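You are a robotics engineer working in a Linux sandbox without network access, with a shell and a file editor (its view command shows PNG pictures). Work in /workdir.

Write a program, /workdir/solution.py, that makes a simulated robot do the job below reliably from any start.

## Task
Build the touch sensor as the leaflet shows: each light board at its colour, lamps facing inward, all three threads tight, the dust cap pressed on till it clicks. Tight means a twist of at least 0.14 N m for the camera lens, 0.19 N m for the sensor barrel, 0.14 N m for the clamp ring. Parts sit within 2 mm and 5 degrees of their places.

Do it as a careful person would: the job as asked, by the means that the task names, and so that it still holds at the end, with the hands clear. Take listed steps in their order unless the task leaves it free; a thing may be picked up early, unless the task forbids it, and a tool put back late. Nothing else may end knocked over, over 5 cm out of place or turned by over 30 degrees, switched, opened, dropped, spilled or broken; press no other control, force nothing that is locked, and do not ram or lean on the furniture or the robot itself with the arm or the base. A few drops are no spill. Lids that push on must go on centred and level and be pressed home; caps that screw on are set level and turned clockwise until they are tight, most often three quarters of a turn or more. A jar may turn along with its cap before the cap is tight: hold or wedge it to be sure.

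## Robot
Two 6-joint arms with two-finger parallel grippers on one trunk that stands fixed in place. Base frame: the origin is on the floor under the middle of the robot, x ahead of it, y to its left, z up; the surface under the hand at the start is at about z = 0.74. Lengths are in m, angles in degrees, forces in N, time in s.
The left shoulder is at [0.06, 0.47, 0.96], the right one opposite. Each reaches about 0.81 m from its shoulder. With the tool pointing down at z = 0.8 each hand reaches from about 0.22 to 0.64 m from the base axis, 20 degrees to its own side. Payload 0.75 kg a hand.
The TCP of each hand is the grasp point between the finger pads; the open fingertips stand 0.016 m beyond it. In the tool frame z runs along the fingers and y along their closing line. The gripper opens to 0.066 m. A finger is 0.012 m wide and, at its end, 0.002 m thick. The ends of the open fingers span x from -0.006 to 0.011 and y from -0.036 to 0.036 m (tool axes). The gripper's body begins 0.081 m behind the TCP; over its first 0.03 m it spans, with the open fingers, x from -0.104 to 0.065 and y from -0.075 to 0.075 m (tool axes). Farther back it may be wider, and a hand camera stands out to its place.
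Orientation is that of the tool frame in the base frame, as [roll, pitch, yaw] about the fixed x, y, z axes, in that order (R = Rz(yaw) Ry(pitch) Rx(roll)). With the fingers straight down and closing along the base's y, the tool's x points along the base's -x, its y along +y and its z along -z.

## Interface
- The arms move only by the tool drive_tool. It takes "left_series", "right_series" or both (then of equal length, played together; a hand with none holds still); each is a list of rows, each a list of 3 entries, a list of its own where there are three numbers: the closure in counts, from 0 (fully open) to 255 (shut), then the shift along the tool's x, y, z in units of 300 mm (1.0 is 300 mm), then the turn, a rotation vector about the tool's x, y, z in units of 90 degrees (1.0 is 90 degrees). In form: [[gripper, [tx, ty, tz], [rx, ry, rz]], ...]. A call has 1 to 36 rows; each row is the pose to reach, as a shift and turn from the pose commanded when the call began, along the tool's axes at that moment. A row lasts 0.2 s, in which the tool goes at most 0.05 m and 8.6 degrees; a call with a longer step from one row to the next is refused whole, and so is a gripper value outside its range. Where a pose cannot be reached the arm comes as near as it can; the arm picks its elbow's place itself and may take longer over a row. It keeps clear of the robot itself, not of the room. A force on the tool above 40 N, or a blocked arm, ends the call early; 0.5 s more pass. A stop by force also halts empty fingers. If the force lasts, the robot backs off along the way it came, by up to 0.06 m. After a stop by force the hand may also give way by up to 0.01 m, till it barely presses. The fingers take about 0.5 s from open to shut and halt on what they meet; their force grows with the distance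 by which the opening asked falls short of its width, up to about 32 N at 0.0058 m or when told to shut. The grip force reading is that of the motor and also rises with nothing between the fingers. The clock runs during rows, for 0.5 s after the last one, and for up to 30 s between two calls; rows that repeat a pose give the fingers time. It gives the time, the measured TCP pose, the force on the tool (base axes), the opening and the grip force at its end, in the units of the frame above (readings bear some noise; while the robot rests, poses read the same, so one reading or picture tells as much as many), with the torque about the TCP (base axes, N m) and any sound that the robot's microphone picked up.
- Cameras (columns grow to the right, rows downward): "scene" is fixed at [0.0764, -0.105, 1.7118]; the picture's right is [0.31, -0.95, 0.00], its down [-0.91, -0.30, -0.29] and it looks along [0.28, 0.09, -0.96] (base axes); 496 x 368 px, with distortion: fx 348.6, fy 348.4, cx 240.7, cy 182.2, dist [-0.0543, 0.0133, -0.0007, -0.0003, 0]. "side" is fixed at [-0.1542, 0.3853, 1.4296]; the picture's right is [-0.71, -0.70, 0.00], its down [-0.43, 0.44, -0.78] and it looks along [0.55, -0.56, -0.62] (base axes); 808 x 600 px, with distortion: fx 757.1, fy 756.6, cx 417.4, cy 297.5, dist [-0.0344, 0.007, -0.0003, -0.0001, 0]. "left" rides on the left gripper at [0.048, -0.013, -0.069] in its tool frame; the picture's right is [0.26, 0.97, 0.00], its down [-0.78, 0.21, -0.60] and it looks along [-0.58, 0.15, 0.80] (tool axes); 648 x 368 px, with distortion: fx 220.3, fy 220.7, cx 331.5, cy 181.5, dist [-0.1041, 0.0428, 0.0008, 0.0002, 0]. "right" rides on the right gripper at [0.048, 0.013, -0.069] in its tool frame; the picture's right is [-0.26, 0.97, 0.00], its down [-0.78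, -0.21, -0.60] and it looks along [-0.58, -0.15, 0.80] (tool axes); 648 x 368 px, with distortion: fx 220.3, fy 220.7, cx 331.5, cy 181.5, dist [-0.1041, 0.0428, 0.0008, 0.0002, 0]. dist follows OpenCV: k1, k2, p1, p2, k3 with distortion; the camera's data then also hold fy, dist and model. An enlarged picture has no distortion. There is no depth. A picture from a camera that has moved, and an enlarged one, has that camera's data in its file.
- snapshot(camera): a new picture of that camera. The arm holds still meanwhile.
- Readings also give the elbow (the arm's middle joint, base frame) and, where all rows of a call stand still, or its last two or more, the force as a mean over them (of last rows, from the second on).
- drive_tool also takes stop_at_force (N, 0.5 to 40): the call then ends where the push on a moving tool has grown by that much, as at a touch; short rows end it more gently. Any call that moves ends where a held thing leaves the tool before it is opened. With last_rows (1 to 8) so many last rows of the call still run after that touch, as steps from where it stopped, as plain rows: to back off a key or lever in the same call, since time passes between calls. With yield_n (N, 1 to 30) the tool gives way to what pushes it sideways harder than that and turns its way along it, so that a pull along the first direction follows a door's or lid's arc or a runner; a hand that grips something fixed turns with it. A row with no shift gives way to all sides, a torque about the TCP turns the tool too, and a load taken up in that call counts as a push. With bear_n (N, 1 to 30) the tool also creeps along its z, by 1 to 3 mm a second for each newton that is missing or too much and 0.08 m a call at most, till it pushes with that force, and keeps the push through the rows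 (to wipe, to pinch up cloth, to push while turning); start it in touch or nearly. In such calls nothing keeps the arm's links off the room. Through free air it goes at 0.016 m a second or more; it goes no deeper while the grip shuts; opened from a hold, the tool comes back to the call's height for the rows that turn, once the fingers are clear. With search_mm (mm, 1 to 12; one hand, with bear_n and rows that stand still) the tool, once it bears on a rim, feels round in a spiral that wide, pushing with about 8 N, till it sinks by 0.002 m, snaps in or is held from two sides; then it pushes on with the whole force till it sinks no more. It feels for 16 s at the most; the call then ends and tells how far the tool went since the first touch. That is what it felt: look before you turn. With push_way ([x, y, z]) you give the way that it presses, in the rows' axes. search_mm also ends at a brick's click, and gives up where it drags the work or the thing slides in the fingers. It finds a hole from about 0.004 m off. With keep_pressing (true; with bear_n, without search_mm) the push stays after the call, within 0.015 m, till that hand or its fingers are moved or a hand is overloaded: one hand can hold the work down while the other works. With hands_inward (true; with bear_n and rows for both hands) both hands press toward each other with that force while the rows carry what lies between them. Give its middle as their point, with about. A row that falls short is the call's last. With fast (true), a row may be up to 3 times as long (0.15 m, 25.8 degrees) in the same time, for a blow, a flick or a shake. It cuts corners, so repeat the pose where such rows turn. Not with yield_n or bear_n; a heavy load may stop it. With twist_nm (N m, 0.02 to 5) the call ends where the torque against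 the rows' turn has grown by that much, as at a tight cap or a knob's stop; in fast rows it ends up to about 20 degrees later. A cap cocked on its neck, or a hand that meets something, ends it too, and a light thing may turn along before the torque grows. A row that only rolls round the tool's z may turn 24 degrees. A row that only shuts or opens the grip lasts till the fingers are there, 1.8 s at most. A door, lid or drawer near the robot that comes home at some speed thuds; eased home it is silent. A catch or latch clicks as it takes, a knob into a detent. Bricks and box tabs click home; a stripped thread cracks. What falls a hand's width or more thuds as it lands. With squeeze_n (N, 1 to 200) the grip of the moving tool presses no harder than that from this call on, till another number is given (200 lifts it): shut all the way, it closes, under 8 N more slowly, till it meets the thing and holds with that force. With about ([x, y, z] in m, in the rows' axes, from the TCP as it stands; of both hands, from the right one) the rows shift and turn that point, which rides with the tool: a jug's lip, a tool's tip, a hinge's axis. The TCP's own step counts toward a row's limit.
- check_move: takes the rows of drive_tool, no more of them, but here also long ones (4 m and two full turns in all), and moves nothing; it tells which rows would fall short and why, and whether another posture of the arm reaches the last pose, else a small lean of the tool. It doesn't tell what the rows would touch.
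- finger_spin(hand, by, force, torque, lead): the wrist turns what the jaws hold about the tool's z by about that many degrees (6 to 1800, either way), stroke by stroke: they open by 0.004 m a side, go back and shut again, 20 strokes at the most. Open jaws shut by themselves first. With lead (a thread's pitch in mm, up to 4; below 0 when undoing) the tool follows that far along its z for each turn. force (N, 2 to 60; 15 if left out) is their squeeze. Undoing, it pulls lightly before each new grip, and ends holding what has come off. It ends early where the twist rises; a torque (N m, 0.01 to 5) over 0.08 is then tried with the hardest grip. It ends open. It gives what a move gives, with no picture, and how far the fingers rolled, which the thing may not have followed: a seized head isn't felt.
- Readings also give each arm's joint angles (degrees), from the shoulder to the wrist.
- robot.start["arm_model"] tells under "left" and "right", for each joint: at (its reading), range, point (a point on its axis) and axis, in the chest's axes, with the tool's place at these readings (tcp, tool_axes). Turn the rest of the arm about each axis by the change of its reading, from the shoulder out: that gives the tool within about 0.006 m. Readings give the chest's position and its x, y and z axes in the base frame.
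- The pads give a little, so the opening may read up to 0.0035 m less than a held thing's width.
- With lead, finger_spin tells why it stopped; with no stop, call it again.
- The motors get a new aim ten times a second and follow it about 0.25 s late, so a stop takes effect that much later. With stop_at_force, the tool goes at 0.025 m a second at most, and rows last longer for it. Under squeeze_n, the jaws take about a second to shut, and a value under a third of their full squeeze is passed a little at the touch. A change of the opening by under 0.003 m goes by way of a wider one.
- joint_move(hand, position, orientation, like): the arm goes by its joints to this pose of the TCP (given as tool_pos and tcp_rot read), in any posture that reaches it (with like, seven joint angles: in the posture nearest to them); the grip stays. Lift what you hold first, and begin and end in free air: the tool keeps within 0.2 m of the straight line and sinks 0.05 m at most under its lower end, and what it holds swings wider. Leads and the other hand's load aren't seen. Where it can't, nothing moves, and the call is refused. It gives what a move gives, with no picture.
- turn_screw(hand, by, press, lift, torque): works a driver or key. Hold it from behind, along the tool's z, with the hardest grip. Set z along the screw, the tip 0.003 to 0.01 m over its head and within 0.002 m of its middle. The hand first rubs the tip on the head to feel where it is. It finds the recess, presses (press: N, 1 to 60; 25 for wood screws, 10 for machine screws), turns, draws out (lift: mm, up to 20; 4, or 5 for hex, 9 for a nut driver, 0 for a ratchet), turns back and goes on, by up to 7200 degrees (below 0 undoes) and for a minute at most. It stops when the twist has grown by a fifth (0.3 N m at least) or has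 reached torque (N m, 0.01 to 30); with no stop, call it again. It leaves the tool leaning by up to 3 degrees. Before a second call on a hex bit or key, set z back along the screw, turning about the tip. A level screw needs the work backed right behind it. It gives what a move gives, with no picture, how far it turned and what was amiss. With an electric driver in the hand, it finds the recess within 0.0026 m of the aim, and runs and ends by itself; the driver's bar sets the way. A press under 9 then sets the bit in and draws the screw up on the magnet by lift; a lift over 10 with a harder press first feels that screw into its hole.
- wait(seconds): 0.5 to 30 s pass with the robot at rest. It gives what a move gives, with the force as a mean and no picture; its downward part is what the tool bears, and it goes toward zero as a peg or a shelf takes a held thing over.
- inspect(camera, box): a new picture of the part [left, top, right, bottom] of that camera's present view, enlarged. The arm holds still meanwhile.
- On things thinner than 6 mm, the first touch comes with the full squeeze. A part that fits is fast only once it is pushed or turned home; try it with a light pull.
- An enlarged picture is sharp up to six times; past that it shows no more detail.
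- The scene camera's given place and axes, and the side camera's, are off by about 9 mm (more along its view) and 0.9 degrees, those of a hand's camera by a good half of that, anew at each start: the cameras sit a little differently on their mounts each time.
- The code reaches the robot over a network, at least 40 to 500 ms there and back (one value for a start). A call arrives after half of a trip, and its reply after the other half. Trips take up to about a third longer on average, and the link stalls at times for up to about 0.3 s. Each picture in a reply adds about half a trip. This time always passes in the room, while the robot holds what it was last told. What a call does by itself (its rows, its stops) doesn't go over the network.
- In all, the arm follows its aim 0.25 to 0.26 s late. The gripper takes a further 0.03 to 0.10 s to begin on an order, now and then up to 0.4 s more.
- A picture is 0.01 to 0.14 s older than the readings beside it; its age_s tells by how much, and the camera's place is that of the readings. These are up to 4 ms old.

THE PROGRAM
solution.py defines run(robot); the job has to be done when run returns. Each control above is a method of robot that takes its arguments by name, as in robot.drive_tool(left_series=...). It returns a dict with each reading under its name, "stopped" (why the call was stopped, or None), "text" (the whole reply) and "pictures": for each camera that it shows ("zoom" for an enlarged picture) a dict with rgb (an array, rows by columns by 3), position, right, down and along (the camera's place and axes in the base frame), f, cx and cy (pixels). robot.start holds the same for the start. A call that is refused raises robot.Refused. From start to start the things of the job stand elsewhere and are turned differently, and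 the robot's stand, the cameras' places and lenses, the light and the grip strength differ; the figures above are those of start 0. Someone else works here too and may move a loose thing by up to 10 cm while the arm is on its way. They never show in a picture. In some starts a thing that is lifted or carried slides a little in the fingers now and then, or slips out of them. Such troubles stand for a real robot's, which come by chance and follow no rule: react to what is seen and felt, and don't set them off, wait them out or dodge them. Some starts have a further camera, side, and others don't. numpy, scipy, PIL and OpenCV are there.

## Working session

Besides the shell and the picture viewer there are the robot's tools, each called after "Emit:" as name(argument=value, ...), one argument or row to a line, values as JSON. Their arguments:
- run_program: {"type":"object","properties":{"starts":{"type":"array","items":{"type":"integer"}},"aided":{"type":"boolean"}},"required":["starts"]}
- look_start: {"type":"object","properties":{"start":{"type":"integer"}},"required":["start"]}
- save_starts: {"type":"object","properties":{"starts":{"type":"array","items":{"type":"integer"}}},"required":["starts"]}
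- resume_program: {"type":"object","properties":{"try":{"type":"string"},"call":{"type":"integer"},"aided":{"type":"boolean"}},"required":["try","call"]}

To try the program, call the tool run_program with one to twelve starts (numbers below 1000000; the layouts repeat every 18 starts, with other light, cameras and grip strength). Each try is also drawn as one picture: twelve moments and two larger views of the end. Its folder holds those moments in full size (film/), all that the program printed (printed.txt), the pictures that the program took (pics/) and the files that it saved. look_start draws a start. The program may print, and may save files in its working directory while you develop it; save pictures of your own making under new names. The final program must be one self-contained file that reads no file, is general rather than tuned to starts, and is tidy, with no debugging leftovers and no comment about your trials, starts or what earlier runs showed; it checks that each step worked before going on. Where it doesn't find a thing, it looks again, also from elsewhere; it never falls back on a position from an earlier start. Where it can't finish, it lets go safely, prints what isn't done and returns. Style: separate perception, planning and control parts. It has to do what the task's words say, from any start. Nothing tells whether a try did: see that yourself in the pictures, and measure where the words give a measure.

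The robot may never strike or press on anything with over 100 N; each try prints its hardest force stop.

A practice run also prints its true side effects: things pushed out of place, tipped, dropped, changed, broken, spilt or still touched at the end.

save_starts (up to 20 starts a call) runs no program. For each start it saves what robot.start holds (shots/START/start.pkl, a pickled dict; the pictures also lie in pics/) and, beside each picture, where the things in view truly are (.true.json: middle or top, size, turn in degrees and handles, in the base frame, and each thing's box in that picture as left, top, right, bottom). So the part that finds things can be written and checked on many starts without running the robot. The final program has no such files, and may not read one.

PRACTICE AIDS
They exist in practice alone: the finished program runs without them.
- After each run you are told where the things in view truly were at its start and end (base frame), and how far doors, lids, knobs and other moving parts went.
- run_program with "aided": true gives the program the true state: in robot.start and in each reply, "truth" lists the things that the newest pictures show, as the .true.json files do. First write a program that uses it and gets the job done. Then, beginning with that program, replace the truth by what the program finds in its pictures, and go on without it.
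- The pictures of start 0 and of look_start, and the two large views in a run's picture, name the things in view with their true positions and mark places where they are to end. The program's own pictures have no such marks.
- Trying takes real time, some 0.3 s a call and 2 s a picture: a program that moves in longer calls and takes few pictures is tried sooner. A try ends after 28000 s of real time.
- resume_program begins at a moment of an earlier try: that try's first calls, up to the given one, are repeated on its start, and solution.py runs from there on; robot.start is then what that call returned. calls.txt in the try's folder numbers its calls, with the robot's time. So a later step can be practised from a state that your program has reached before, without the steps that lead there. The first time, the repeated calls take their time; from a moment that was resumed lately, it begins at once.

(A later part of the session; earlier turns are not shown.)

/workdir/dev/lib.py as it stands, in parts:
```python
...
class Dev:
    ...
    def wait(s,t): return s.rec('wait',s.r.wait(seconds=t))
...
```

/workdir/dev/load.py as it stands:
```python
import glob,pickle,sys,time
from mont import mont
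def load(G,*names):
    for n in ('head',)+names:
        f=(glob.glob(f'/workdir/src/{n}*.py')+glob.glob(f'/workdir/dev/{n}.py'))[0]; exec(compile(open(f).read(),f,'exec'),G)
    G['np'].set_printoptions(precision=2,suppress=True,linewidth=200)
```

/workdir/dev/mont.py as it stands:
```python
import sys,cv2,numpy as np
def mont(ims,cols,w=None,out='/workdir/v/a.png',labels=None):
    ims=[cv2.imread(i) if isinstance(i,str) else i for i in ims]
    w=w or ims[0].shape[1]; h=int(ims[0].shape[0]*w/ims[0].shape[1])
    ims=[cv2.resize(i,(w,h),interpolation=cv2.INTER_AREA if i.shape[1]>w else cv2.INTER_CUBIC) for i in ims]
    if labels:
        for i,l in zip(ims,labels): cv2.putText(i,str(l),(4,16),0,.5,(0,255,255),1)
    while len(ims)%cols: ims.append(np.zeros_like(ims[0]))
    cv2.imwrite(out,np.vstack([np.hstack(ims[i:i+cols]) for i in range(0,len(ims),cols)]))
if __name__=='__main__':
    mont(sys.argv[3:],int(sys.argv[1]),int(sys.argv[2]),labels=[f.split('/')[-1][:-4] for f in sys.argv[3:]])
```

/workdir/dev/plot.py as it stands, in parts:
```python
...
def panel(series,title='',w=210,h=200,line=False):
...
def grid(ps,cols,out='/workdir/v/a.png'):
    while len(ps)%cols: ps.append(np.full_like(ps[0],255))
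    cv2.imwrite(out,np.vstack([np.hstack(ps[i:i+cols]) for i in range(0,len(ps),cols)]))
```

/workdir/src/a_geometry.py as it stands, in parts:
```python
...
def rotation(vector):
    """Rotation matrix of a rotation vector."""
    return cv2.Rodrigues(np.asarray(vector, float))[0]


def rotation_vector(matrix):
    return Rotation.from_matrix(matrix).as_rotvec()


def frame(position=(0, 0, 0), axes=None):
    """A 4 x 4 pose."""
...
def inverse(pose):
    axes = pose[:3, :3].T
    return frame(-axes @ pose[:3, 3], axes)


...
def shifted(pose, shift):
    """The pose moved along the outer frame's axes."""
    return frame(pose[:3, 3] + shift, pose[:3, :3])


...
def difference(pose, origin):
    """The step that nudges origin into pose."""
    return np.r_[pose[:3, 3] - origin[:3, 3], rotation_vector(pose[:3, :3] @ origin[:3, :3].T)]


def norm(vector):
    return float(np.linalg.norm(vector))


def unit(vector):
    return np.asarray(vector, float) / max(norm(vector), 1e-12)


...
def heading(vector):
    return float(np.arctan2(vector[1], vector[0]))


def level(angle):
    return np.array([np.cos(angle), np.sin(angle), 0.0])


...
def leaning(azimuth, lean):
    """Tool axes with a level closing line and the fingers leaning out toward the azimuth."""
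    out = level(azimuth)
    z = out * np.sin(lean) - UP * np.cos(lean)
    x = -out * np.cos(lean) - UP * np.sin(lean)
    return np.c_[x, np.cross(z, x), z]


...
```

View /workdir/v/a.png

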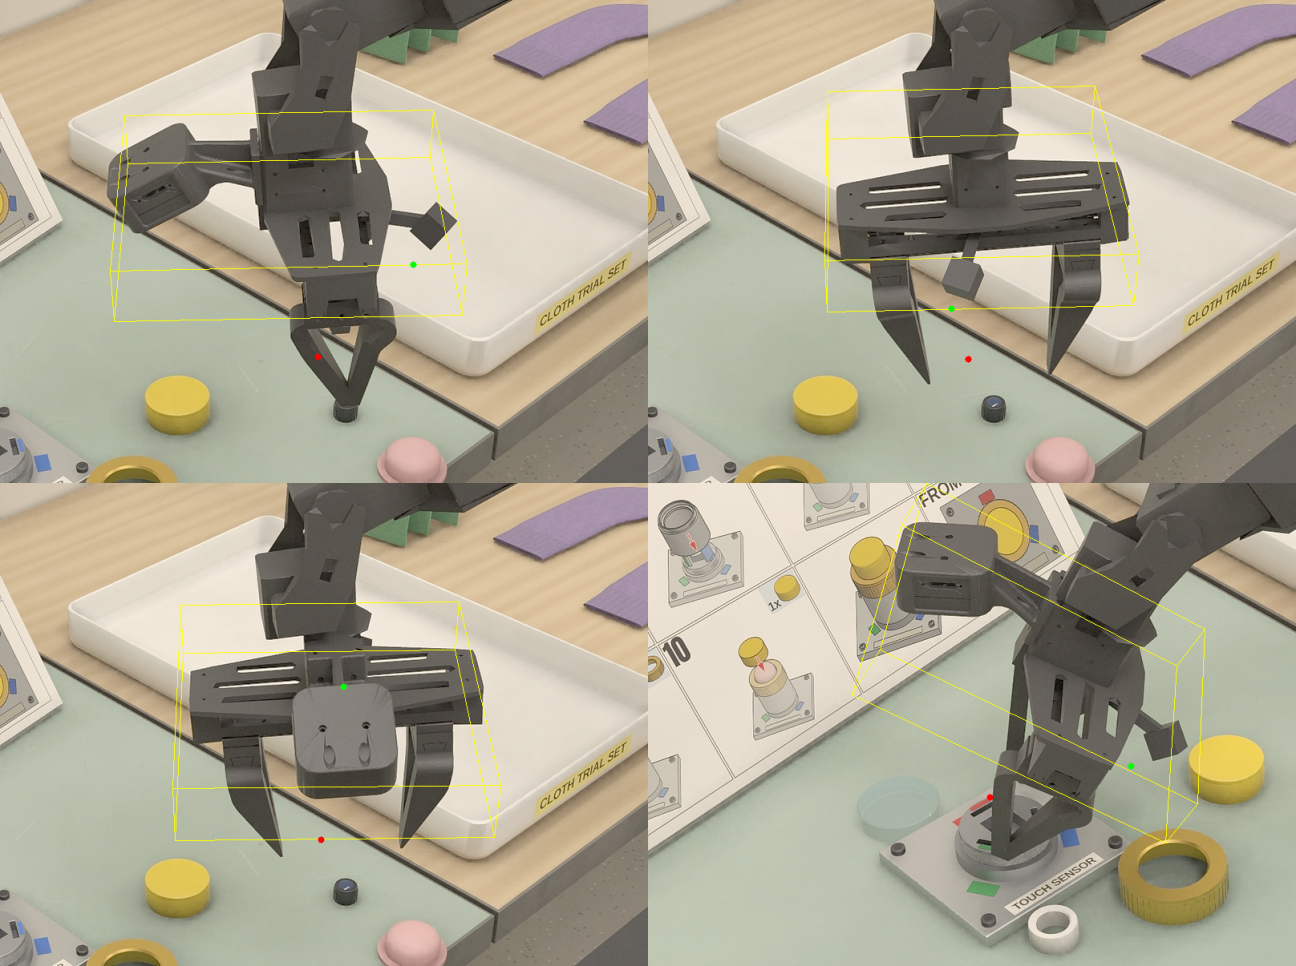

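```bash
cd /workdir; cat > src/d_kinematics.py <<'E'
# ======================================================================
# Kinematics
# ======================================================================
JOINTS = [0, 1, 3, 4, 5, 6]
WRIST_LENGTH = 0.2


def read_pose(reading, side):
    axes = Rotation.from_euler("xyz", reading[side + "_tcp_rot"], degrees=True).as_matrix()
    return frame(reading[side + "_tool_pos"], axes)


class Chain:
    """One arm as its motors know it, in the robot's base frame."""

    def __init__(self, start, side):
        model, chest = start["arm_model"][side], np.array(start["chest position"])
        self.side = side
        self.rest = np.array(model["at"])[JOINTS] * DEG
        self.limits = np.array(model["range"])[JOINTS] * DEG
        self.axes = np.array([unit(axis) for axis in np.array(model["axis"])[JOINTS]])
        self.points = np.array(model["point"])[JOINTS] + chest
        self.tool = frame(model["tcp"] + chest, Rotation.from_matrix(np.transpose(model["tool_axes"])).as_matrix())
        self.shoulder = self.points[1]
        self.links = [norm(self.points[2] - self.points[1]), norm(self.points[4] - self.points[2])]

    def motion(self, angles):
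        """The tool's pose and how its shift and turn follow each joint."""
        turn, shift = np.eye(3), np.zeros(3)
        axes, points = np.empty((6, 3)), np.empty((6, 3))
        for i, change in enumerate(angles - self.rest):
            axes[i], points[i] = turn @ self.axes[i], turn @ self.points[i] + shift
            turn = turn @ rotation(self.axes[i] * change)
            shift = points[i] - turn @ self.points[i]
        pose = frame(shift, turn) @ self.tool
        return pose, np.r_[np.cross(axes, pose[:3, 3] - points).T, axes.T]

    def pose(self, angles):
        return self.motion(angles)[0]

    def solve(self, pose, near):
        """Joint angles for the pose, found from nearby ones."""
        angles = np.array(near, float)
        for _ in range(30):
            here, jacobian = self.motion(angles)
            miss = difference(pose, here)
            if np.abs(miss).max() < 1e-6:
                break
            step = np.linalg.solve(jacobian.T @ jacobian + 1e-7 * np.eye(6), jacobian.T @ miss)
            angles += step * min(1.0, 0.4 / np.abs(step).max())
        return angles

    def measured(self, reading):
        """Joint angles from the rounded joint readings and the rounded pose together."""
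        angles = np.array(reading[self.side + "_joint angles"])[JOINTS] * DEG
        here, jacobian = self.motion(angles)
        weight = 1 / np.r_[[0.06 * MM] * 3, [0.035 * DEG] * 3]
        system = np.r_[jacobian * weight[:, None], np.eye(6) / (0.035 * DEG)]
        miss = np.r_[difference(read_pose(reading, self.side), here) * weight, np.zeros(6)]
        return angles + np.linalg.lstsq(system, miss, rcond=None)[0]
E
cat > dev/x_sysid.py <<'E'
import sys; sys.path.insert(0,'/workdir/dev')
from load import *; load(globals(),'a_','d_')
def run(robot):
    S=('left','right'); K={h:Chain(robot.start,h) for h in S}; cmd={}; log=[]; rng=np.random.default_rng(0)
    last=robot.start
    def play(P):
        k={}
        for h in S:
            k[h+'_series']=[]
            for q in P[h]:
                M=K[h].pose(q); D=inverse(cmd[h])@M; k[h+'_series'].append([0,list(D[:3,3]/.3),list(rotation_vector(D[:3,:3])/(np.pi/2))])
            cmd[h]=M
        r=robot.drive_tool(**k)
        if r['stopped']: print(r['stopped'])
        return {h:K[h].measured(r) for h in S},r
    for rw,lean,da in((.3,0,0),(.4,10,30),(.5,5,0),(.5,25,-40),(.56,10,0),(.56,30,45),(.585,15,0),(.585,35,-30),(.58,35,40)):
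        q0={}
        for h in S:
            s=1 if h=='left' else -1; az=-8*DEG*s; R=leaning(az+da*DEG,lean*DEG)
            M=frame(K[h].shoulder+rw*level(az)+[0,0,.09]+.2*R[:,2],R)
            r=robot.joint_move(hand=h,position=list(M[:3,3]),orientation=list(Rotation.from_matrix(R).as_euler('xyz',degrees=True)))
            cmd[h]=M; q0[h]=K[h].solve(M,K[h].measured(r))
        A=np.array([1.2,3.2,2.2,1.5,1.5,1.5])*DEG
        def ramp(a,b,n): return play({h:[q0[h]+A*t for t in np.linspace(a,b,n+1)[1:]] for h in S})
        ramp(0,-1,4)
        q,r1=ramp(-1,1,20); lo={h:q[h]-q0[h]-A for h in S}
        q,r2=ramp(1,-1,20); hi={h:q[h]-q0[h]+A for h in S}
        mid={h:(lo[h]+hi[h])/2 for h in S}
        q2,_=play({h:[q[h]-mid[h]]*2 for h in S}); r=robot.wait(seconds=5); q3={h:K[h].measured(r) for h in S}
        for h in S: print(h,rw,lean,da,'lo',lo[h]/DEG,'hi',hi[h]/DEG,'back',(q2[h]-q[h])/DEG,'creep',(q3[h]-q2[h])/DEG,'F',r[h+'_wrist_force'],r[h+'_ft_torque'])
        q=q3; P=[]
        for i in range(20):
            e=rng.uniform(-1,1,6)*np.array([.2,.4,.5,.4,.4,.4])*DEG; g=rng.choice([.7,1,1]); mode=i%2
            def rows(h):
                edge=q[h]-mid[h]-g*(np.where(e>0,lo[h],hi[h])-mid[h])
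                return [edge+e,edge+e,q[h]+e-mid[h]] if mode==0 else [edge,edge+e/2,edge+e,edge+e,q[h]+e-mid[h]]
            qn,r=play({h:rows(h) for h in S})
            for h in S: P.append((h,mode,g,e,qn[h]-q[h],(hi[h]-lo[h])/2))
            q=qn
        log.append(dict(q0=q0,lo=lo,hi=hi,P=P,cfg=(rw,lean,da)))
    pickle.dump(log,open('log.pkl','wb'))
E
cp dev/x_sysid.py solution.py
```

```text
(no output)
```

Emit:
run_program(
  starts=[2,4],
  aided=true,
)

```text
start 2: the program crashed; ended at 293 s after 168 calls; force stops 3, the hardest at 40 N; side effects: none; picture: runs/007_start2/film.png
truly, at the start (base frame, m): camera module middle [0.535, 0.13, 0.751], turned 159.0 degrees; diffuser ring middle [0.509, 0.004, 0.746], turned -34.0 degrees; red light board middle [0.342, 0.102, 0.76], turned -90.0 degrees; green light board middle [0.342, 0.198, 0.76], turned -90.0 degrees; blue light board middle [0.342, 0.15, 0.76], turned -90.0 degrees; clear window middle [0.469, 0.089, 0.746], turned 138.0 degrees; gel dome middle [0.35, -0.166, 0.749], turned -79.0 degrees; camera lens middle [0.357, -0.246, 0.746], turned 56.0 degrees; sensor barrel middle [0.415, 0.283, 0.761], turned 161.0 degrees; clamp ring middle [0.343, -0.08, 0.749], turned 136.0 degrees; dust cap middle [0.441, -0.187, 0.749], turned 31.0 degrees; tennis ball middle [0.523, 0.255, 0.777], turned -90.0 degrees; orange plug middle [0.444, 0.358, 0.746], turned -90.0 degrees; orange lead middle [0.346, 0.4, 0.743]; orange plug middle [0.444, 0.442, 0.746], turned -90.0 degrees
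truly, at the end (base frame, m): camera module middle [0.535, 0.13, 0.751], turned 159.0 degrees; diffuser ring middle [0.509, 0.004, 0.746], turned -34.0 degrees; red light board middle [0.342, 0.102, 0.76], turned -90.0 degrees; green light board middle [0.342, 0.198, 0.76], turned -90.0 degrees; blue light board middle [0.342, 0.15, 0.76], turned -90.0 degrees; clear window middle [0.469, 0.089, 0.746], turned 138.0 degrees; gel dome middle [0.35, -0.166, 0.749], turned -79.0 degrees; camera lens middle [0.357, -0.246, 0.746], turned 56.0 degrees; sensor barrel middle [0.415, 0.283, 0.761], turned 161.0 degrees; clamp ring middle [0.343, -0.08, 0.749], turned 136.0 degrees; dust cap middle [0.441, -0.187, 0.749], turned 31.0 degrees; wiring chart middle [0.807, 0.615, 0.873], turned -90.0 degrees; white cloth tray middle [0.508, -0.425, 0.757], turned -90.0 degrees; tennis ball middle [0.523, 0.255, 0.777], turned -90.0 degrees; orange plug middle [0.444, 0.442, 0.746], turned -90.0 degrees; orange plug middle [0.444, 0.358, 0.746], turned -90.0 degrees
N (the readings are from after the stop); the commanded pose is now the measured one
left 0.5 25 -40 lo [-0.24  0.41 -0.33 -0.24  0.13 -0.12] hi [ 0.21  3.12  0.73  0.11  0.16 -0.01] back [-0.02  0.01 -0.04 -0.03 -0.19 -0.09] creep [ 0.01 -0.05  0.13  0.03 -0.04 -0.01] F [10.4, -1.3, -1.4] [0.08, 0.24, -0.08]
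right 0.5 25 -40 lo [-0.07  0.33 -0.03 -0.08 -0.22 -0.07] hi [0.3  2.84 0.64 0.06 0.45 0.39] back [ 0.01 -0.07  0.04  0.04 -0.11  0.03] creep [-0.05 -0.04  0.01  0.04 -0.01  0.01] F [4.4, 0.9, -1.1] [-0.11, 0.21, -0.05]
left 0.56 10 0 lo [-0.09  0.22  0.42 -0.19 -0.29 -0.25] hi [0.18 3.17 0.91 0.02 0.04 0.42] back [ 0.02 -0.04 -0.07  0.02  0.07 -0.05] creep [-0.05 -0.07  0.02  0.06 -0.05 -0.03] F [4.9, -1.9, -1.0] [0.11, 0.05, 0.01]
right 0.56 10 0 lo [-0.15  0.25  0.43 -0.18 -0.16 -0.13] hi [ 0.15  3.17  0.22  0.1   0.59 -0.06] back [-0.   -0.07 -0.05  0.   -0.2   0.  ] creep [ 0.   -0.02  0.01  0.    0.02  0.  ] F [3.3, -0.2, -0.8] [-0.05, 0.02, 0.04]
left 0.56 30 45 lo [-0.2   0.15  0.21  0.23 -0.36 -0.2 ] hi [0.22 3.47 0.55 0.32 0.32 0.07] back [-0.02 -0.22  0.02 -0.01  0.28 -0.14] creep [ 0.01 -0.03 -0.06  0.03  0.02  0.02] F [1.6, 0.2, -1.4] [0.04, -0.14, -0.04]
right 0.56 30 45 lo [-0.25  0.48 -0.02 -0.22 -0.24 -0.22] hi [ 0.16  2.88  1.12  0.18  0.02 -0.16] back [-0.01 -0.05  0.   -0.19  0.19  0.  ] creep [ 0.02 -0.04  0.04  0.01 -0.08  0.01] F [6.2, -0.8, -0.1] [-0.11, 0.22, 0.07]
stopped in row 3 (left hand): the force on the tool passed its limit at 40 N (the readings are from after the stop); the commanded pose is now the measured one
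stopped in row 7 (left hand): the force on the tool passed its limit at 40 N (the readings are from after the stop); the commanded pose is now the measured one
Traceback (most recent call last):
  File "solution.py", line 29, in run
    q2,_=play({h:[q[h]-mid[h]]*2 for h in S}); r=robot.wait(seconds=5); q3={h:K[h].measured(r) for h in S}
         ~~~~^^^^^^^^^^^^^^^^^^^^^^^^^^^^^^^^
  File "solution.py", line 13, in play
    r=robot.drive_tool(**k)
Refused: row 1 steps farther than a row can; nothing moved

start 4: the program crashed; ended at 308 s after 143 calls; force stops 2, the hardest at 40 N; side effects: none; picture: runs/007_start4/film.png
truly, at the start (base frame, m): camera module middle [0.615, 0.112, 0.751], turned 30.0 degrees; diffuser ring middle [0.522, 0.096, 0.746], turned -144.0 degrees; red light board middle [0.442, 0.102, 0.76], turned -90.0 degrees; green light board middle [0.442, 0.198, 0.76], turned -90.0 degrees; blue light board middle [0.442, 0.15, 0.76], turned -90.0 degrees; clear window middle [0.399, -0.222, 0.746], turned 9.0 degrees; gel dome middle [0.583, -0.205, 0.749], turned -76.0 degrees; camera lens middle [0.549, 0.206, 0.746], turned -63.0 degrees; sensor barrel middle [0.372, 0.163, 0.761], turned -130.0 degrees; clamp ring middle [0.523, -0.089, 0.749], turned -50.0 degrees; dust cap middle [0.474, -0.2, 0.749], turned -40.0 degrees; orange lead middle [0.446, 0.4, 0.743]; tennis ball middle [0.623, 0.255, 0.777], turned -90.0 degrees; orange plug middle [0.544, 0.358, 0.746], turned -90.0 degrees
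truly, at the end (base frame, m): camera module middle [0.615, 0.112, 0.751], turned 30.0 degrees; diffuser ring middle [0.522, 0.096, 0.746], turned -144.0 degrees; red light board middle [0.442, 0.102, 0.76], turned -90.0 degrees; green light board middle [0.442, 0.198, 0.76], turned -90.0 degrees; blue light board middle [0.442, 0.15, 0.76], turned -90.0 degrees; clear window middle [0.399, -0.222, 0.746], turned 9.0 degrees; gel dome middle [0.583, -0.205, 0.749], turned -76.0 degrees; camera lens middle [0.549, 0.206, 0.746], turned -63.0 degrees; sensor barrel middle [0.372, 0.163, 0.761], turned -130.0 degrees; clamp ring middle [0.523, -0.089, 0.749], turned -50.0 degrees; dust cap middle [0.474, -0.2, 0.749], turned -40.0 degrees; orange plug middle [0.544, 0.358, 0.746], turned -90.0 degrees; orange plug middle [0.544, 0.442, 0.746], turned -90.0 degrees; tennis ball middle [0.623, 0.255, 0.777], turned -90.0 degrees; green plug middle [0.545, 0.501, 0.747], turned -90.0 degrees; orange lead middle [0.446, 0.4, 0.743]
0.26  0.  ] creep [-0.   -0.07  0.11  0.11  0.11  0.02] F [2.1, 0.1, -1.2] [0.03, -0.24, 0.0]
right 0.5 5 0 lo [-0.14  0.12  0.27 -0.1  -0.17 -0.07] hi [ 0.09  2.82  0.72  0.08  0.02 -0.02] back [-0.01  0.03 -0.08 -0.07 -0.08 -0.04] creep [ 0.05 -0.12  0.04 -0.08  0.01  0.04] F [1.0, -1.1, -0.8] [0.09, -0.1, 0.02]
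left 0.5 25 -40 lo [-0.18  0.11  0.18 -0.39 -0.25 -0.13] hi [ 0.12  3.06  0.28  0.12  0.44 -0.12] back [-0.01 -0.19 -0.01 -0.09  0.1   0.24] creep [ 0.03 -0.03 -0.12 -0.07  0.09  0.06] F [-3.6, 0.5, -1.5] [-0.06, -0.19, 0.05]
right 0.5 25 -40 lo [-0.07  0.15  0.34 -0.2  -0.5   0.11] hi [0.19 3.03 0.49 0.05 0.35 0.21] back [-0.   -0.02 -0.01  0.27  0.16 -0.2 ] creep [-0.07 -0.07 -0.14  0.07  0.06 -0.04] F [-3.4, 0.3, -2.3] [-0.01, -0.21, 0.08]
left 0.56 10 0 lo [-1.05 -2.1  -1.37 -1.29 -1.38 -1.74] hi [0.17 3.28 0.26 0.05 0.53 0.11] back [ 0.22 -0.    0.9   0.53  0.31  0.64] creep [ 0.02  0.13 -0.21  0.1   0.28 -0.01] F [-16.4, 2.9, 1.2] [0.07, -0.25, 0.0]
right 0.56 10 0 lo [-0.12  0.29  0.54 -0.2  -0.29 -0.27] hi [0.08 3.24 0.22 0.   0.27 0.27] back [-0.01 -0.07  0.2   0.   -0.38  0.  ] creep [-0.04 -0.07  0.03  0.21  0.02 -0.01] F [3.8, 0.1, -1.3] [-0.06, -0.12, 0.02]
stopped in row 4 (left hand): the force on the tool passed its limit at 40 N (the readings are from after the stop); the commanded pose is now the measured one
left 0.56 30 45 lo [  5.79  -5.73  22.03  15.74   6.09 -26.66] hi [  6.1    5.55   8.68  19.98  13.95 -29.27] back [ 0.44  2.16 -0.17  0.36  0.43  0.93] creep [ 0.06  0.16  0.04 -0.05  0.25  0.03] F [-7.7, 2.1, 3.7] [-0.02, -0.22, -0.09]
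right 0.56 30 45 lo [ 0.74  1.57  2.82  1.57 -0.    0.35] hi [1.09 5.31 2.71 0.95 0.99 1.56] back [-0.02 -0.06  0.24 -0.4   0.01  0.12] creep [ 0.04  0.01 -0.01  0.    0.1   0.02] F [5.5, 0.3, 0.1] [0.07, -0.01, 0.02]
Traceback (most recent call last):
  File "solution.py", line 37, in run
    qn,r=play({h:rows(h) for h in S})
         ~~~~^^^^^^^^^^^^^^^^^^^^^^^^
  File "solution.py", line 13, in play
    r=robot.drive_tool(**k)
Refused: row 1 steps farther than a row can; nothing moved
```

```bash
cd /workdir; cut -c1-170 runs/007_start2/printed.txt | head -14; cut -c1-170 runs/007_start4/printed.txt | head -6; ls runs/007_start4/film; python3 dev/mont.py 2 640 $(ls runs/007_start4/film/* | tail -2)  $(ls runs/007_start2/film/* | tail -2)
```

```text
left 0.3 0 0 lo [-0.31 -0.05 -0.11  0.03 -0.2  -0.25] hi [0.21 2.   0.61 0.08 0.11 0.12] back [-0.04  0.03 -0.03  0.01 -0.04 -0.07] creep [ 0.02 -0.05  0.04  0.01  0.01  
right 0.3 0 0 lo [-0.18 -0.05 -0.   -0.19 -0.31 -0.06] hi [0.21 1.61 0.71 0.32 0.27 0.14] back [-0.02 -0.01 -0.06 -0.04 -0.11  0.01] creep [ 0.02 -0.06  0.04  0.04  0.34 
left 0.4 10 30 lo [-0.3   0.12  0.13  0.08 -0.56 -0.16] hi [0.14 2.49 0.69 0.15 0.1  0.13] back [-0.   -0.09  0.04 -0.38 -0.02  0.33] creep [ 0.05 -0.02 -0.   -0.02  0.01
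right 0.4 10 30 lo [-0.24  0.2  -0.14  0.07 -0.22 -0.26] hi [ 0.21  2.21  0.62 -0.14  0.47  0.25] back [-0.04 -0.07 -0.05 -0.04  0.06  0.  ] creep [-0.   -0.05 -0.02  0. 
left 0.5 5 0 lo [-0.93 -1.77 -1.57 -1.3  -1.05 -1.14] hi [0.17 2.73 0.83 0.1  0.03 0.36] back [ 0.44 -0.    0.61  0.33  0.29  0.28] creep [0.04 0.04 0.19 0.04 0.04 0.01] 
right 0.5 5 0 lo [-0.09  0.4  -0.13 -0.14 -0.24  0.02] hi [ 0.24  2.93  0.53 -0.01  0.43  0.32] back [ 0.01 -0.03 -0.1  -0.05 -0.17  0.02] creep [-0.03 -0.07  0.22  0.04 
stopped in row 4 (left hand): the force on the tool passed its limit at 40 N (the readings are from after the stop); the commanded pose is now the measured one
left 0.5 25 -40 lo [-0.24  0.41 -0.33 -0.24  0.13 -0.12] hi [ 0.21  3.12  0.73  0.11  0.16 -0.01] back [-0.02  0.01 -0.04 -0.03 -0.19 -0.09] creep [ 0.01 -0.05  0.13  0.0
right 0.5 25 -40 lo [-0.07  0.33 -0.03 -0.08 -0.22 -0.07] hi [0.3  2.84 0.64 0.06 0.45 0.39] back [ 0.01 -0.07  0.04  0.04 -0.11  0.03] creep [-0.05 -0.04  0.01  0.04 -0.
left 0.56 10 0 lo [-0.09  0.22  0.42 -0.19 -0.29 -0.25] hi [0.18 3.17 0.91 0.02 0.04 0.42] back [ 0.02 -0.04 -0.07  0.02  0.07 -0.05] creep [-0.05 -0.07  0.02  0.06 -0.05
right 0.56 10 0 lo [-0.15  0.25  0.43 -0.18 -0.16 -0.13] hi [ 0.15  3.17  0.22  0.1   0.59 -0.06] back [-0.   -0.07 -0.05  0.   -0.2   0.  ] creep [ 0.   -0.02  0.01  0. 
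left 0.56 30 45 lo [-0.2   0.15  0.21  0.23 -0.36 -0.2 ] hi [0.22 3.47 0.55 0.32 0.32 0.07] back [-0.02 -0.22  0.02 -0.01  0.28 -0.14] creep [ 0.01 -0.03 -0.06  0.03  0.0
right 0.56 30 45 lo [-0.25  0.48 -0.02 -0.22 -0.24 -0.22] hi [ 0.16  2.88  1.12  0.18  0.02 -0.16] back [-0.01 -0.05  0.   -0.19  0.19  0.  ] creep [ 0.02 -0.04  0.04  0.
stopped in row 3 (left hand): the force on the tool passed its limit at 40 N (the readings are from after the stop); the commanded pose is now the measured one
left 0.3 0 0 lo [-0.16 -0.08 -0.29 -0.3   0.08  0.14] hi [ 0.21  1.82  0.67 -0.1   0.29  0.54] back [ 0.01 -0.04 -0.04  0.13 -0.34 -0.19] creep [-0.01 -0.03  0.1  -0.   -
right 0.3 0 0 lo [-0.03  0.05 -0.17 -0.15 -0.21 -0.16] hi [ 0.1   1.9   0.51 -0.01  0.18  0.15] back [-0.   -0.05  0.   -0.05 -0.09  0.02] creep [ 0.06 -0.06  0.16 -0.05 
left 0.4 10 30 lo [-0.26  0.02 -0.17  0.06 -0.36 -0.35] hi [0.22 2.31 0.7  0.06 0.4  0.29] back [-0.03 -0.   -0.06 -0.19 -0.    0.05] creep [ 0.04 -0.03  0.01  0.02  0.02
right 0.4 10 30 lo [-0.1  -0.    0.09 -0.18 -0.37 -0.11] hi [0.07 2.2  0.84 0.   0.19 0.02] back [ 0.03  0.04 -0.1  -0.07 -0.09 -0.  ] creep [-0.03 -0.06  0.12  0.07 -0.0
left 0.5 5 0 lo [-0.25  0.15 -0.03 -0.01 -0.34 -0.29] hi [ 0.26  2.89  0.57 -0.07  0.37  0.44] back [-0.02 -0.07 -0.04 -0.05 -0.26  0.  ] creep [-0.   -0.07  0.11  0.11  
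right 0.5 5 0 lo [-0.14  0.12  0.27 -0.1  -0.17 -0.07] hi [ 0.09  2.82  0.72  0.08  0.02 -0.02] back [-0.01  0.03 -0.08 -0.07 -0.08 -0.04] creep [ 0.05 -0.12  0.04 -0.08 
00_0s.png
01_23s.png
02_43s.png
03_67s.png
04_86s.png
05_104s.png
06_124s.png
07_154s.png
08_181s.png
09_227s.png
10_266s.png
11_308s.png
```

View /workdir/v/a.png

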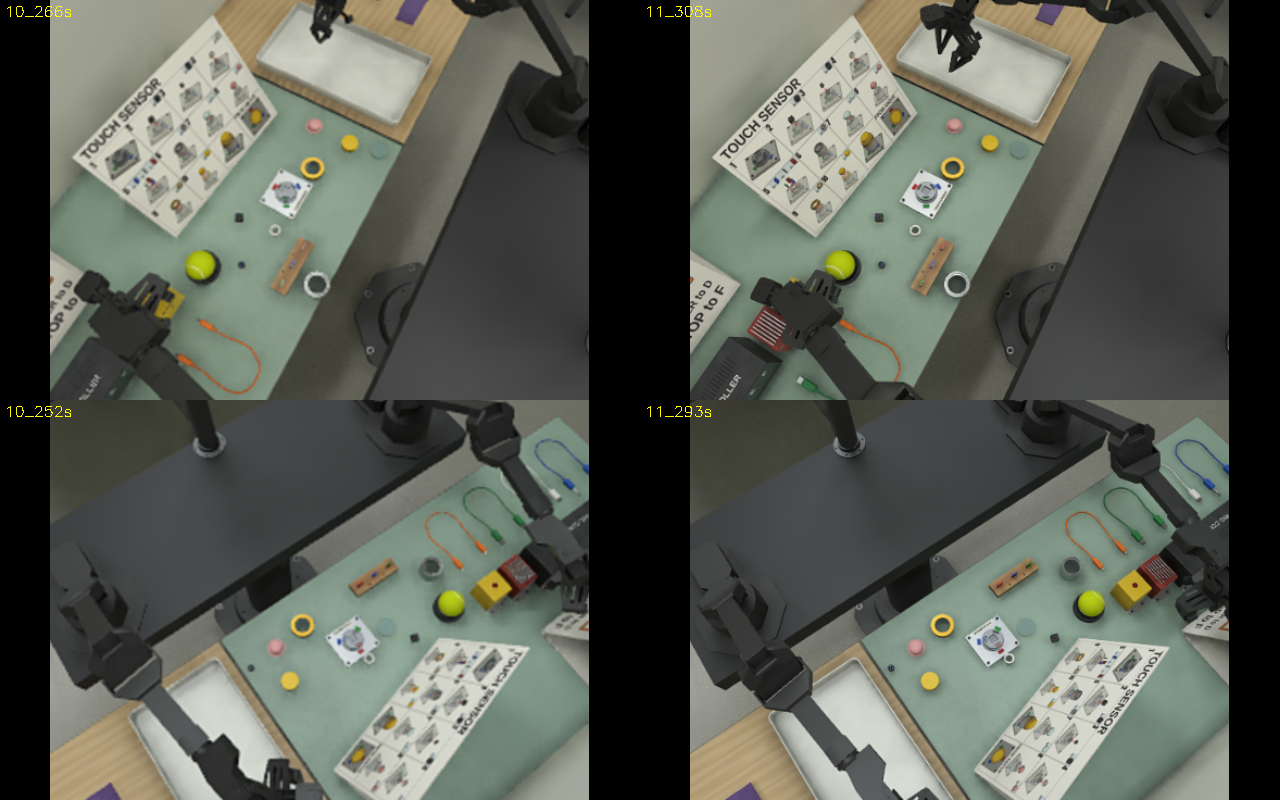

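```bash
cd /workdir; cat > dev/x_sysid.py <<'E'
import sys; sys.path.insert(0,'/workdir/dev')
from load import *; load(globals(),'a_','d_')
def run(robot):
    log=[]
    try: go(robot,log)
    finally: pickle.dump(log,open('log.pkl','wb'))
def go(robot,log):
    S=('left','right'); K={h:Chain(robot.start,h) for h in S}; cmd={}; rng=np.random.default_rng(0)
    def play(P,tag,**kw):
        k={}
        for h in S:
            k[h+'_series']=[]
            for q in P[h]:
                M=K[h].pose(q); D=inverse(cmd[h])@M; k[h+'_series'].append([0,list(D[:3,3]/.3),list(rotation_vector(D[:3,:3])/(np.pi/2))])
            cmd[h]=M
        r=robot.drive_tool(**k)
        if r['stopped']: print(r['stopped'])
        q={h:K[h].measured(r) for h in S}; log.append(dict(tag=tag,P=P,q=q,t=r['t'],r={k:v for k,v in r.items() if k not in('truth','text')},**kw))
        return q
    for rw,lean,da in((.57,25,20),):
        q0={}
        for h in S:
            s=1 if h=='left' else -1; az=-20*DEG*s; R=leaning(az+da*DEG,lean*DEG)
            M=frame(K[h].shoulder+(rw-.03)*level(az)+[0,0,.16]+.2*R[:,2],R)
            r=robot.joint_move(hand=h,position=list(M[:3,3]),orientation=list(Rotation.from_matrix(R).as_euler('xyz',degrees=True)))
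            cmd[h]=M; q0[h]=K[h].solve(M,K[h].measured(r))
        A=np.array([.5,2.2,1.2,.8,1,.8])*DEG
        for t in np.r_[np.linspace(0,-1,6),np.linspace(-1,1,40),np.linspace(1,-1,40)]: q=play({h:[q0[h]+A*t] for h in S},'step')
        mid=np.array([0,1.6,.35,0,0,0])*DEG; half=np.array([.18,1.35,.35,.15,.3,.2])*DEG
        for i in range(120):
            e=rng.uniform(-1,1,6)*np.array([.2,.4,.5,.4,.4,.4])*DEG; mode=i%3
            def rows(h):
                n=q[h]-mid; edge=n+np.sign(e)*half
                return [[edge+e,edge+e,n+e],[edge,edge+e/2,edge+e,edge+e,n+e],[edge+e]][mode]
            q=play({h:rows(h) for h in S},'pulse',e=e,mode=mode)
            if mode==2: q=play({h:[q[h]-mid] for h in S},'relax')
E
cp dev/x_sysid.py solution.py
```

```text
(no output)
```

Emit:
run_program(
  starts=[4],
  aided=true,
)

```text
start 4: the program ran to its end; ended at 330 s after 248 calls; force stops 0; side effects: none; picture: runs/008_start4/film.png
truly, at the start (base frame, m): camera module middle [0.615, 0.112, 0.751], turned 30.0 degrees; diffuser ring middle [0.522, 0.096, 0.746], turned -144.0 degrees; red light board middle [0.442, 0.102, 0.76], turned -90.0 degrees; green light board middle [0.442, 0.198, 0.76], turned -90.0 degrees; blue light board middle [0.442, 0.15, 0.76], turned -90.0 degrees; clear window middle [0.399, -0.222, 0.746], turned 9.0 degrees; gel dome middle [0.583, -0.205, 0.749], turned -76.0 degrees; camera lens middle [0.549, 0.206, 0.746], turned -63.0 degrees; sensor barrel middle [0.372, 0.163, 0.761], turned -130.0 degrees; clamp ring middle [0.523, -0.089, 0.749], turned -50.0 degrees; dust cap middle [0.474, -0.2, 0.749], turned -40.0 degrees; orange lead middle [0.446, 0.4, 0.743]; tennis ball middle [0.623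, 0.255, 0.777], turned -90.0 degrees; orange plug middle [0.544, 0.358, 0.746], turned -90.0 degrees
truly, at the end (base frame, m): camera module middle [0.615, 0.112, 0.751], turned 30.0 degrees; diffuser ring middle [0.522, 0.096, 0.746], turned -144.0 degrees; red light board middle [0.442, 0.102, 0.76], turned -90.0 degrees; green light board middle [0.442, 0.198, 0.76], turned -90.0 degrees; blue light board middle [0.442, 0.15, 0.76], turned -90.0 degrees; clear window middle [0.399, -0.222, 0.746], turned 9.0 degrees; gel dome middle [0.583, -0.205, 0.749], turned -76.0 degrees; camera lens middle [0.549, 0.206, 0.746], turned -63.0 degrees; sensor barrel middle [0.372, 0.163, 0.761], turned -130.0 degrees; clamp ring middle [0.523, -0.089, 0.749], turned -50.0 degrees; dust cap middle [0.474, -0.2, 0.749], turned -40.0 degrees; tennis ball middle [0.613, 0.255, 0.777], turned -94.0 degrees; orange plug middle [0.544, 0.358, 0.746], turned -90.0 degrees; white cloth tray middle [0.608, -0.425, 0.757], turned -90.0 degrees; orange plug middle [0.544, 0.442, 0.746], turned -90.0 degrees; orange lead middle [0.446, 0.4, 0.743]
```

```bash
cd /workdir; cat > /tmp/d.py <<'E'
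import sys; sys.path.insert(0,'/workdir/dev')
from load import *; load(globals(),'a_')
from plot import *
L=pickle.load(open(sorted(glob.glob('runs/*_start4/log.pkl'))[-1],'rb')); ps=[]
for h in('left','right'):
    Q=np.array([e['q'][h] for e in L if e['tag']=='step'])/DEG; C=np.array([e['P'][h][-1] for e in L if e['tag']=='step'])/DEG
    ps+=[panel([np.c_[C[:,j]-C[0,j],Q[:,j]-C[0,j]]],f'{h} j{j}',line=True) for j in range(6)]
for mode in range(3):
    D=[(e['e']/DEG,[(e['q'][h]-p['q'][h])/DEG for h in('left','right')]) for p,e in zip(L,L[1:]) if e.get('mode')==mode]
    ps+=[panel([[(e[j],d[k][j]) for e,d in D] for k in(0,1)],f'mode{mode} j{j}') for j in range(6)]
grid(ps,6)
print(np.std([(e['q']['left']-p['q']['left'])/DEG for p,e in zip(L,L[1:]) if e['tag']=='relax'],0))
E
python3 /tmp/d.py
```

```text
[0.04 0.11 0.2  0.09 0.24 0.07]
```

View /workdir/v/a.png

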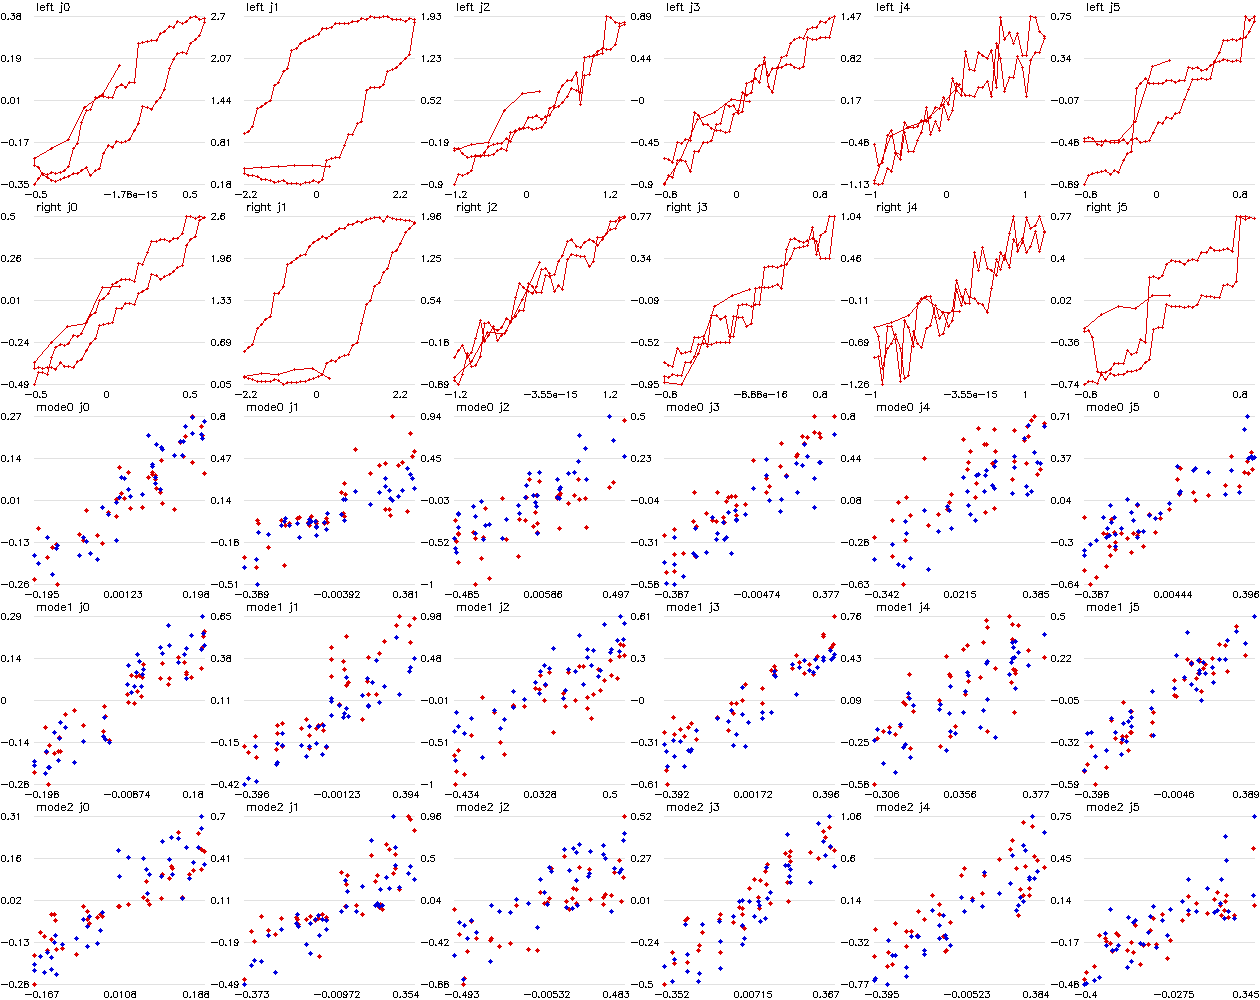

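```bash
cd /workdir; cat > /tmp/d.py <<'E'
import sys; sys.path.insert(0,'/workdir/dev')
from load import *; load(globals(),'a_','d_')
from plot import *
L=pickle.load(open('runs/008_start4/log.pkl','rb')); ps=[]; s0=pickle.load(open('shots/4/start.pkl','rb'))
for h in('left','right'):
    K=Chain(s0,h); E=[e for e in L if e['tag']=='step']
    Q=np.array([e['q'][h] for e in E]); R=np.array([np.array(e['r'][h+'_joint angles'])[JOINTS] for e in E])
    D=np.diff(Q,2,axis=0)/DEG; print(np.corrcoef(D.T)); print(D.std(0)/6**.5, (Q/DEG-R).std(0))
    M0=K.pose(Q[0]); A=rotation(UP*heading(M0[:3,3]-K.shoulder))
    X=np.array([difference(read_pose(e['r'],h),M0) for e in E]); X=np.c_[X[:,:3]@A/MM,X[:,3:]@A/DEG]
    C=np.array([difference(K.pose(e['P'][h][-1]),M0) for e in E]); C=np.c_[C[:,:3]@A/MM,C[:,3:]@A/DEG]; i=np.arange(len(X))
    ps+=[panel([np.c_[i,X[:,j]],np.c_[i,C[:,j]]],f'{h} {j}',420,240,line=True) for j in range(6)]
    print(np.diff(X,2,axis=0).std(0)/6**.5)
grid(ps,3)
print([e['t'] for e in E[:12]])
E
python3 /tmp/d.py
```

```text
[[ 1.    0.16 -0.06 -0.13  0.28  0.11]
 [ 0.16  1.   -0.07  0.44  0.44 -0.11]
 [-0.06 -0.07  1.   -0.13 -0.59  0.13]
 [-0.13  0.44 -0.13  1.    0.45 -0.01]
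 [ 0.28  0.44 -0.59  0.45  1.   -0.05]
 [ 0.11 -0.11  0.13 -0.01 -0.05  1.  ]]
[0.02 0.05 0.1  0.07 0.2  0.06] [0.03 0.03 0.03 0.02 0.03 0.02]
[0.55 0.23 0.82 0.07 0.19 0.07]
[[ 1.    0.03  0.31 -0.4  -0.24  0.29]
 [ 0.03  1.   -0.29 -0.05  0.41  0.16]
 [ 0.31 -0.29  1.   -0.15 -0.57 -0.1 ]
 [-0.4  -0.05 -0.15  1.    0.26 -0.39]
 [-0.24  0.41 -0.57  0.26  1.    0.09]
 [ 0.29  0.16 -0.1  -0.39  0.09  1.  ]]
[0.02 0.04 0.1  0.08 0.18 0.07] [0.03 0.03 0.03 0.02 0.02 0.02]
[0.48 0.28 0.67 0.08 0.17 0.06]
[4.6, 5.7, 6.9, 8.2, 9.3, 10.4, 11.5, 12.7, 13.8, 14.8, 15.9, 17.0]
```

View /workdir/v/a.png

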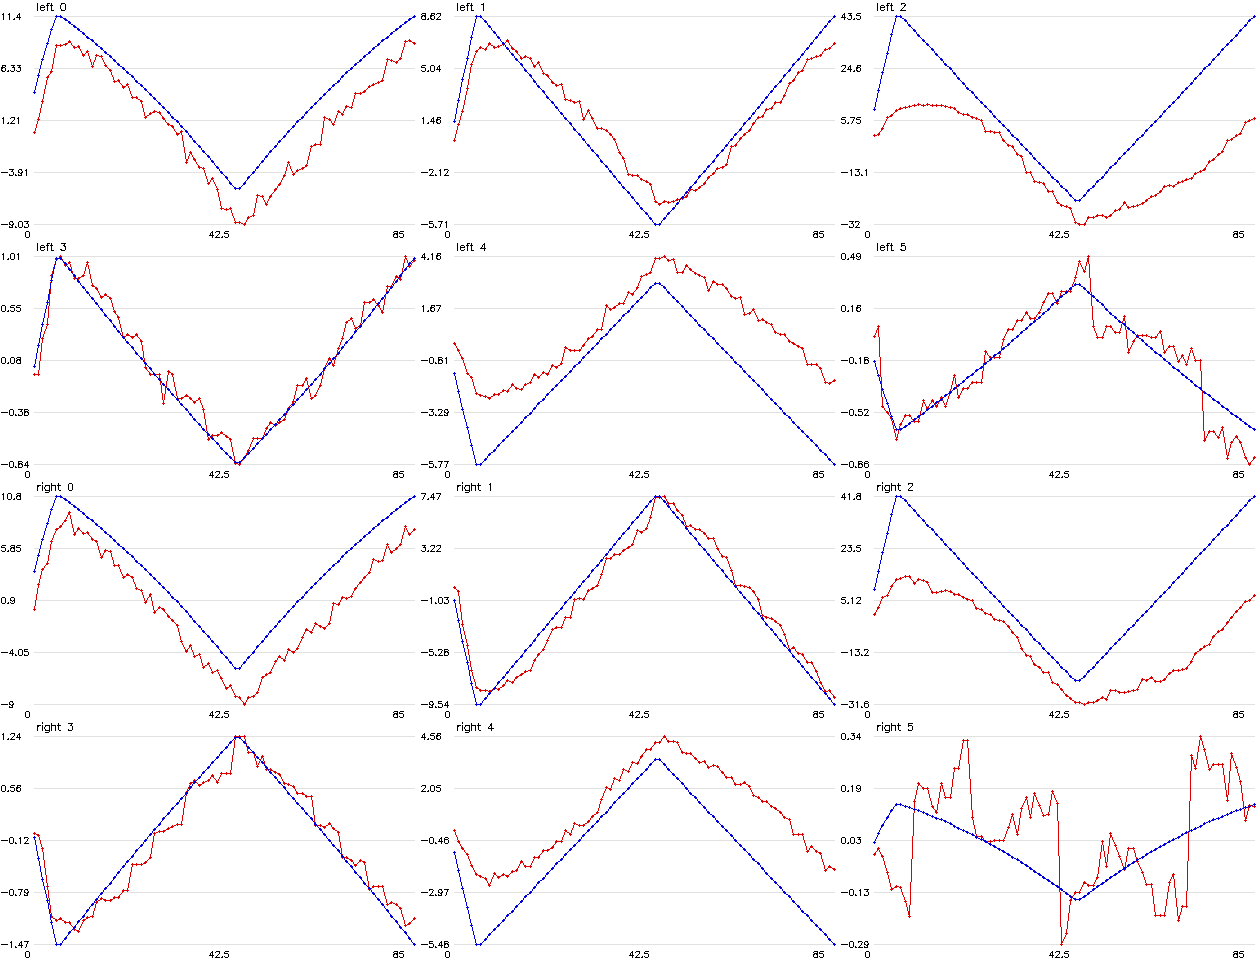

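```bash
cd /workdir; cat > dev/x_sysid.py <<'E'
import sys; sys.path.insert(0,'/workdir/dev')
from load import *; load(globals(),'a_','d_')
def run(robot):
    log=[]
    try: go(robot,log)
    finally: pickle.dump(log,open('log.pkl','wb'))
def go(robot,log):
    S=('left','right'); K={h:Chain(robot.start,h) for h in S}; cmd={}; rng=np.random.default_rng(0)
    def rec(r,tag,**kw):
        q={h:K[h].measured(r) for h in S}; log.append(dict(tag=tag,q=q,t=r['t'],cmd=dict(cmd),r={k:v for k,v in r.items() if k not in('truth','text')},**kw)); return q
    def play(P,tag,**kw):
        k={}
        for h in P:
            k[h+'_series']=[]
            for M in P[h]:
                D=inverse(cmd[h])@M; k[h+'_series'].append([0,list(D[:3,3]/.3),list(rotation_vector(D[:3,:3])/(np.pi/2))])
            cmd[h]=M
        return rec(robot.drive_tool(**k),tag)
    for h in S:
        s=1 if h=='left' else -1; az=-20*DEG*s; R=leaning(az+20*DEG,25*DEG)
        M=frame(K[h].shoulder+.54*level(az)+[0,0,.16]+.2*R[:,2],R)
        r=robot.joint_move(hand=h,position=list(M[:3,3]),orientation=list(Rotation.from_matrix(R).as_euler('xyz',degrees=True)))
        cmd[h]=M
    for i in range(25): rec(robot.wait(seconds=.5),'wait')
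    for i in range(25): play({'left':[cmd['left']]},'zero')
    for i in range(25): play({'left':[shifted(cmd['left'],[0,0,-.00002])]},'tiny')
    for i in range(25): play({'left':[shifted(cmd['left'],[0,.0003,0])]},'small')
    for i in range(25): play({'left':[shifted(cmd['left'],[0,-.0003,0])]*5},'held')
    for i in range(25): rec(robot.wait(seconds=.5),'wait')
E
cp dev/x_sysid.py solution.py
```

```text
(no output)
```

Emit:
run_program(
  starts=[4],
  aided=true,
)

```text
start 4: the program ran to its end; ended at 203 s after 152 calls; force stops 0; side effects: none; picture: runs/009_start4/film.png
truly, at the start (base frame, m): camera module middle [0.615, 0.112, 0.751], turned 30.0 degrees; diffuser ring middle [0.522, 0.096, 0.746], turned -144.0 degrees; red light board middle [0.442, 0.102, 0.76], turned -90.0 degrees; green light board middle [0.442, 0.198, 0.76], turned -90.0 degrees; blue light board middle [0.442, 0.15, 0.76], turned -90.0 degrees; clear window middle [0.399, -0.222, 0.746], turned 9.0 degrees; gel dome middle [0.583, -0.205, 0.749], turned -76.0 degrees; camera lens middle [0.549, 0.206, 0.746], turned -63.0 degrees; sensor barrel middle [0.372, 0.163, 0.761], turned -130.0 degrees; clamp ring middle [0.523, -0.089, 0.749], turned -50.0 degrees; dust cap middle [0.474, -0.2, 0.749], turned -40.0 degrees; orange lead middle [0.446, 0.4, 0.743]; tennis ball middle [0.623, 0.255, 0.777], turned -90.0 degrees; orange plug middle [0.544, 0.358, 0.746], turned -90.0 degrees
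truly, at the end (base frame, m): camera module middle [0.615, 0.112, 0.751], turned 30.0 degrees; diffuser ring middle [0.522, 0.096, 0.746], turned -144.0 degrees; red light board middle [0.442, 0.102, 0.76], turned -90.0 degrees; green light board middle [0.442, 0.198, 0.76], turned -90.0 degrees; blue light board middle [0.442, 0.15, 0.76], turned -90.0 degrees; clear window middle [0.399, -0.222, 0.746], turned 9.0 degrees; gel dome middle [0.583, -0.205, 0.749], turned -76.0 degrees; camera lens middle [0.549, 0.206, 0.746], turned -63.0 degrees; sensor barrel middle [0.372, 0.163, 0.761], turned -130.0 degrees; clamp ring middle [0.523, -0.089, 0.749], turned -50.0 degrees; dust cap middle [0.474, -0.2, 0.749], turned -40.0 degrees; tennis ball middle [0.623, 0.255, 0.777], turned -90.0 degrees; orange plug middle [0.544, 0.358, 0.746], turned -90.0 degrees; orange plug middle [0.544, 0.442, 0.746], turned -90.0 degrees; white cloth tray middle [0.608, -0.425, 0.757], turned -90.0 degrees; green plug middle [0.545, 0.501, 0.747], turned -90.0 degrees
```

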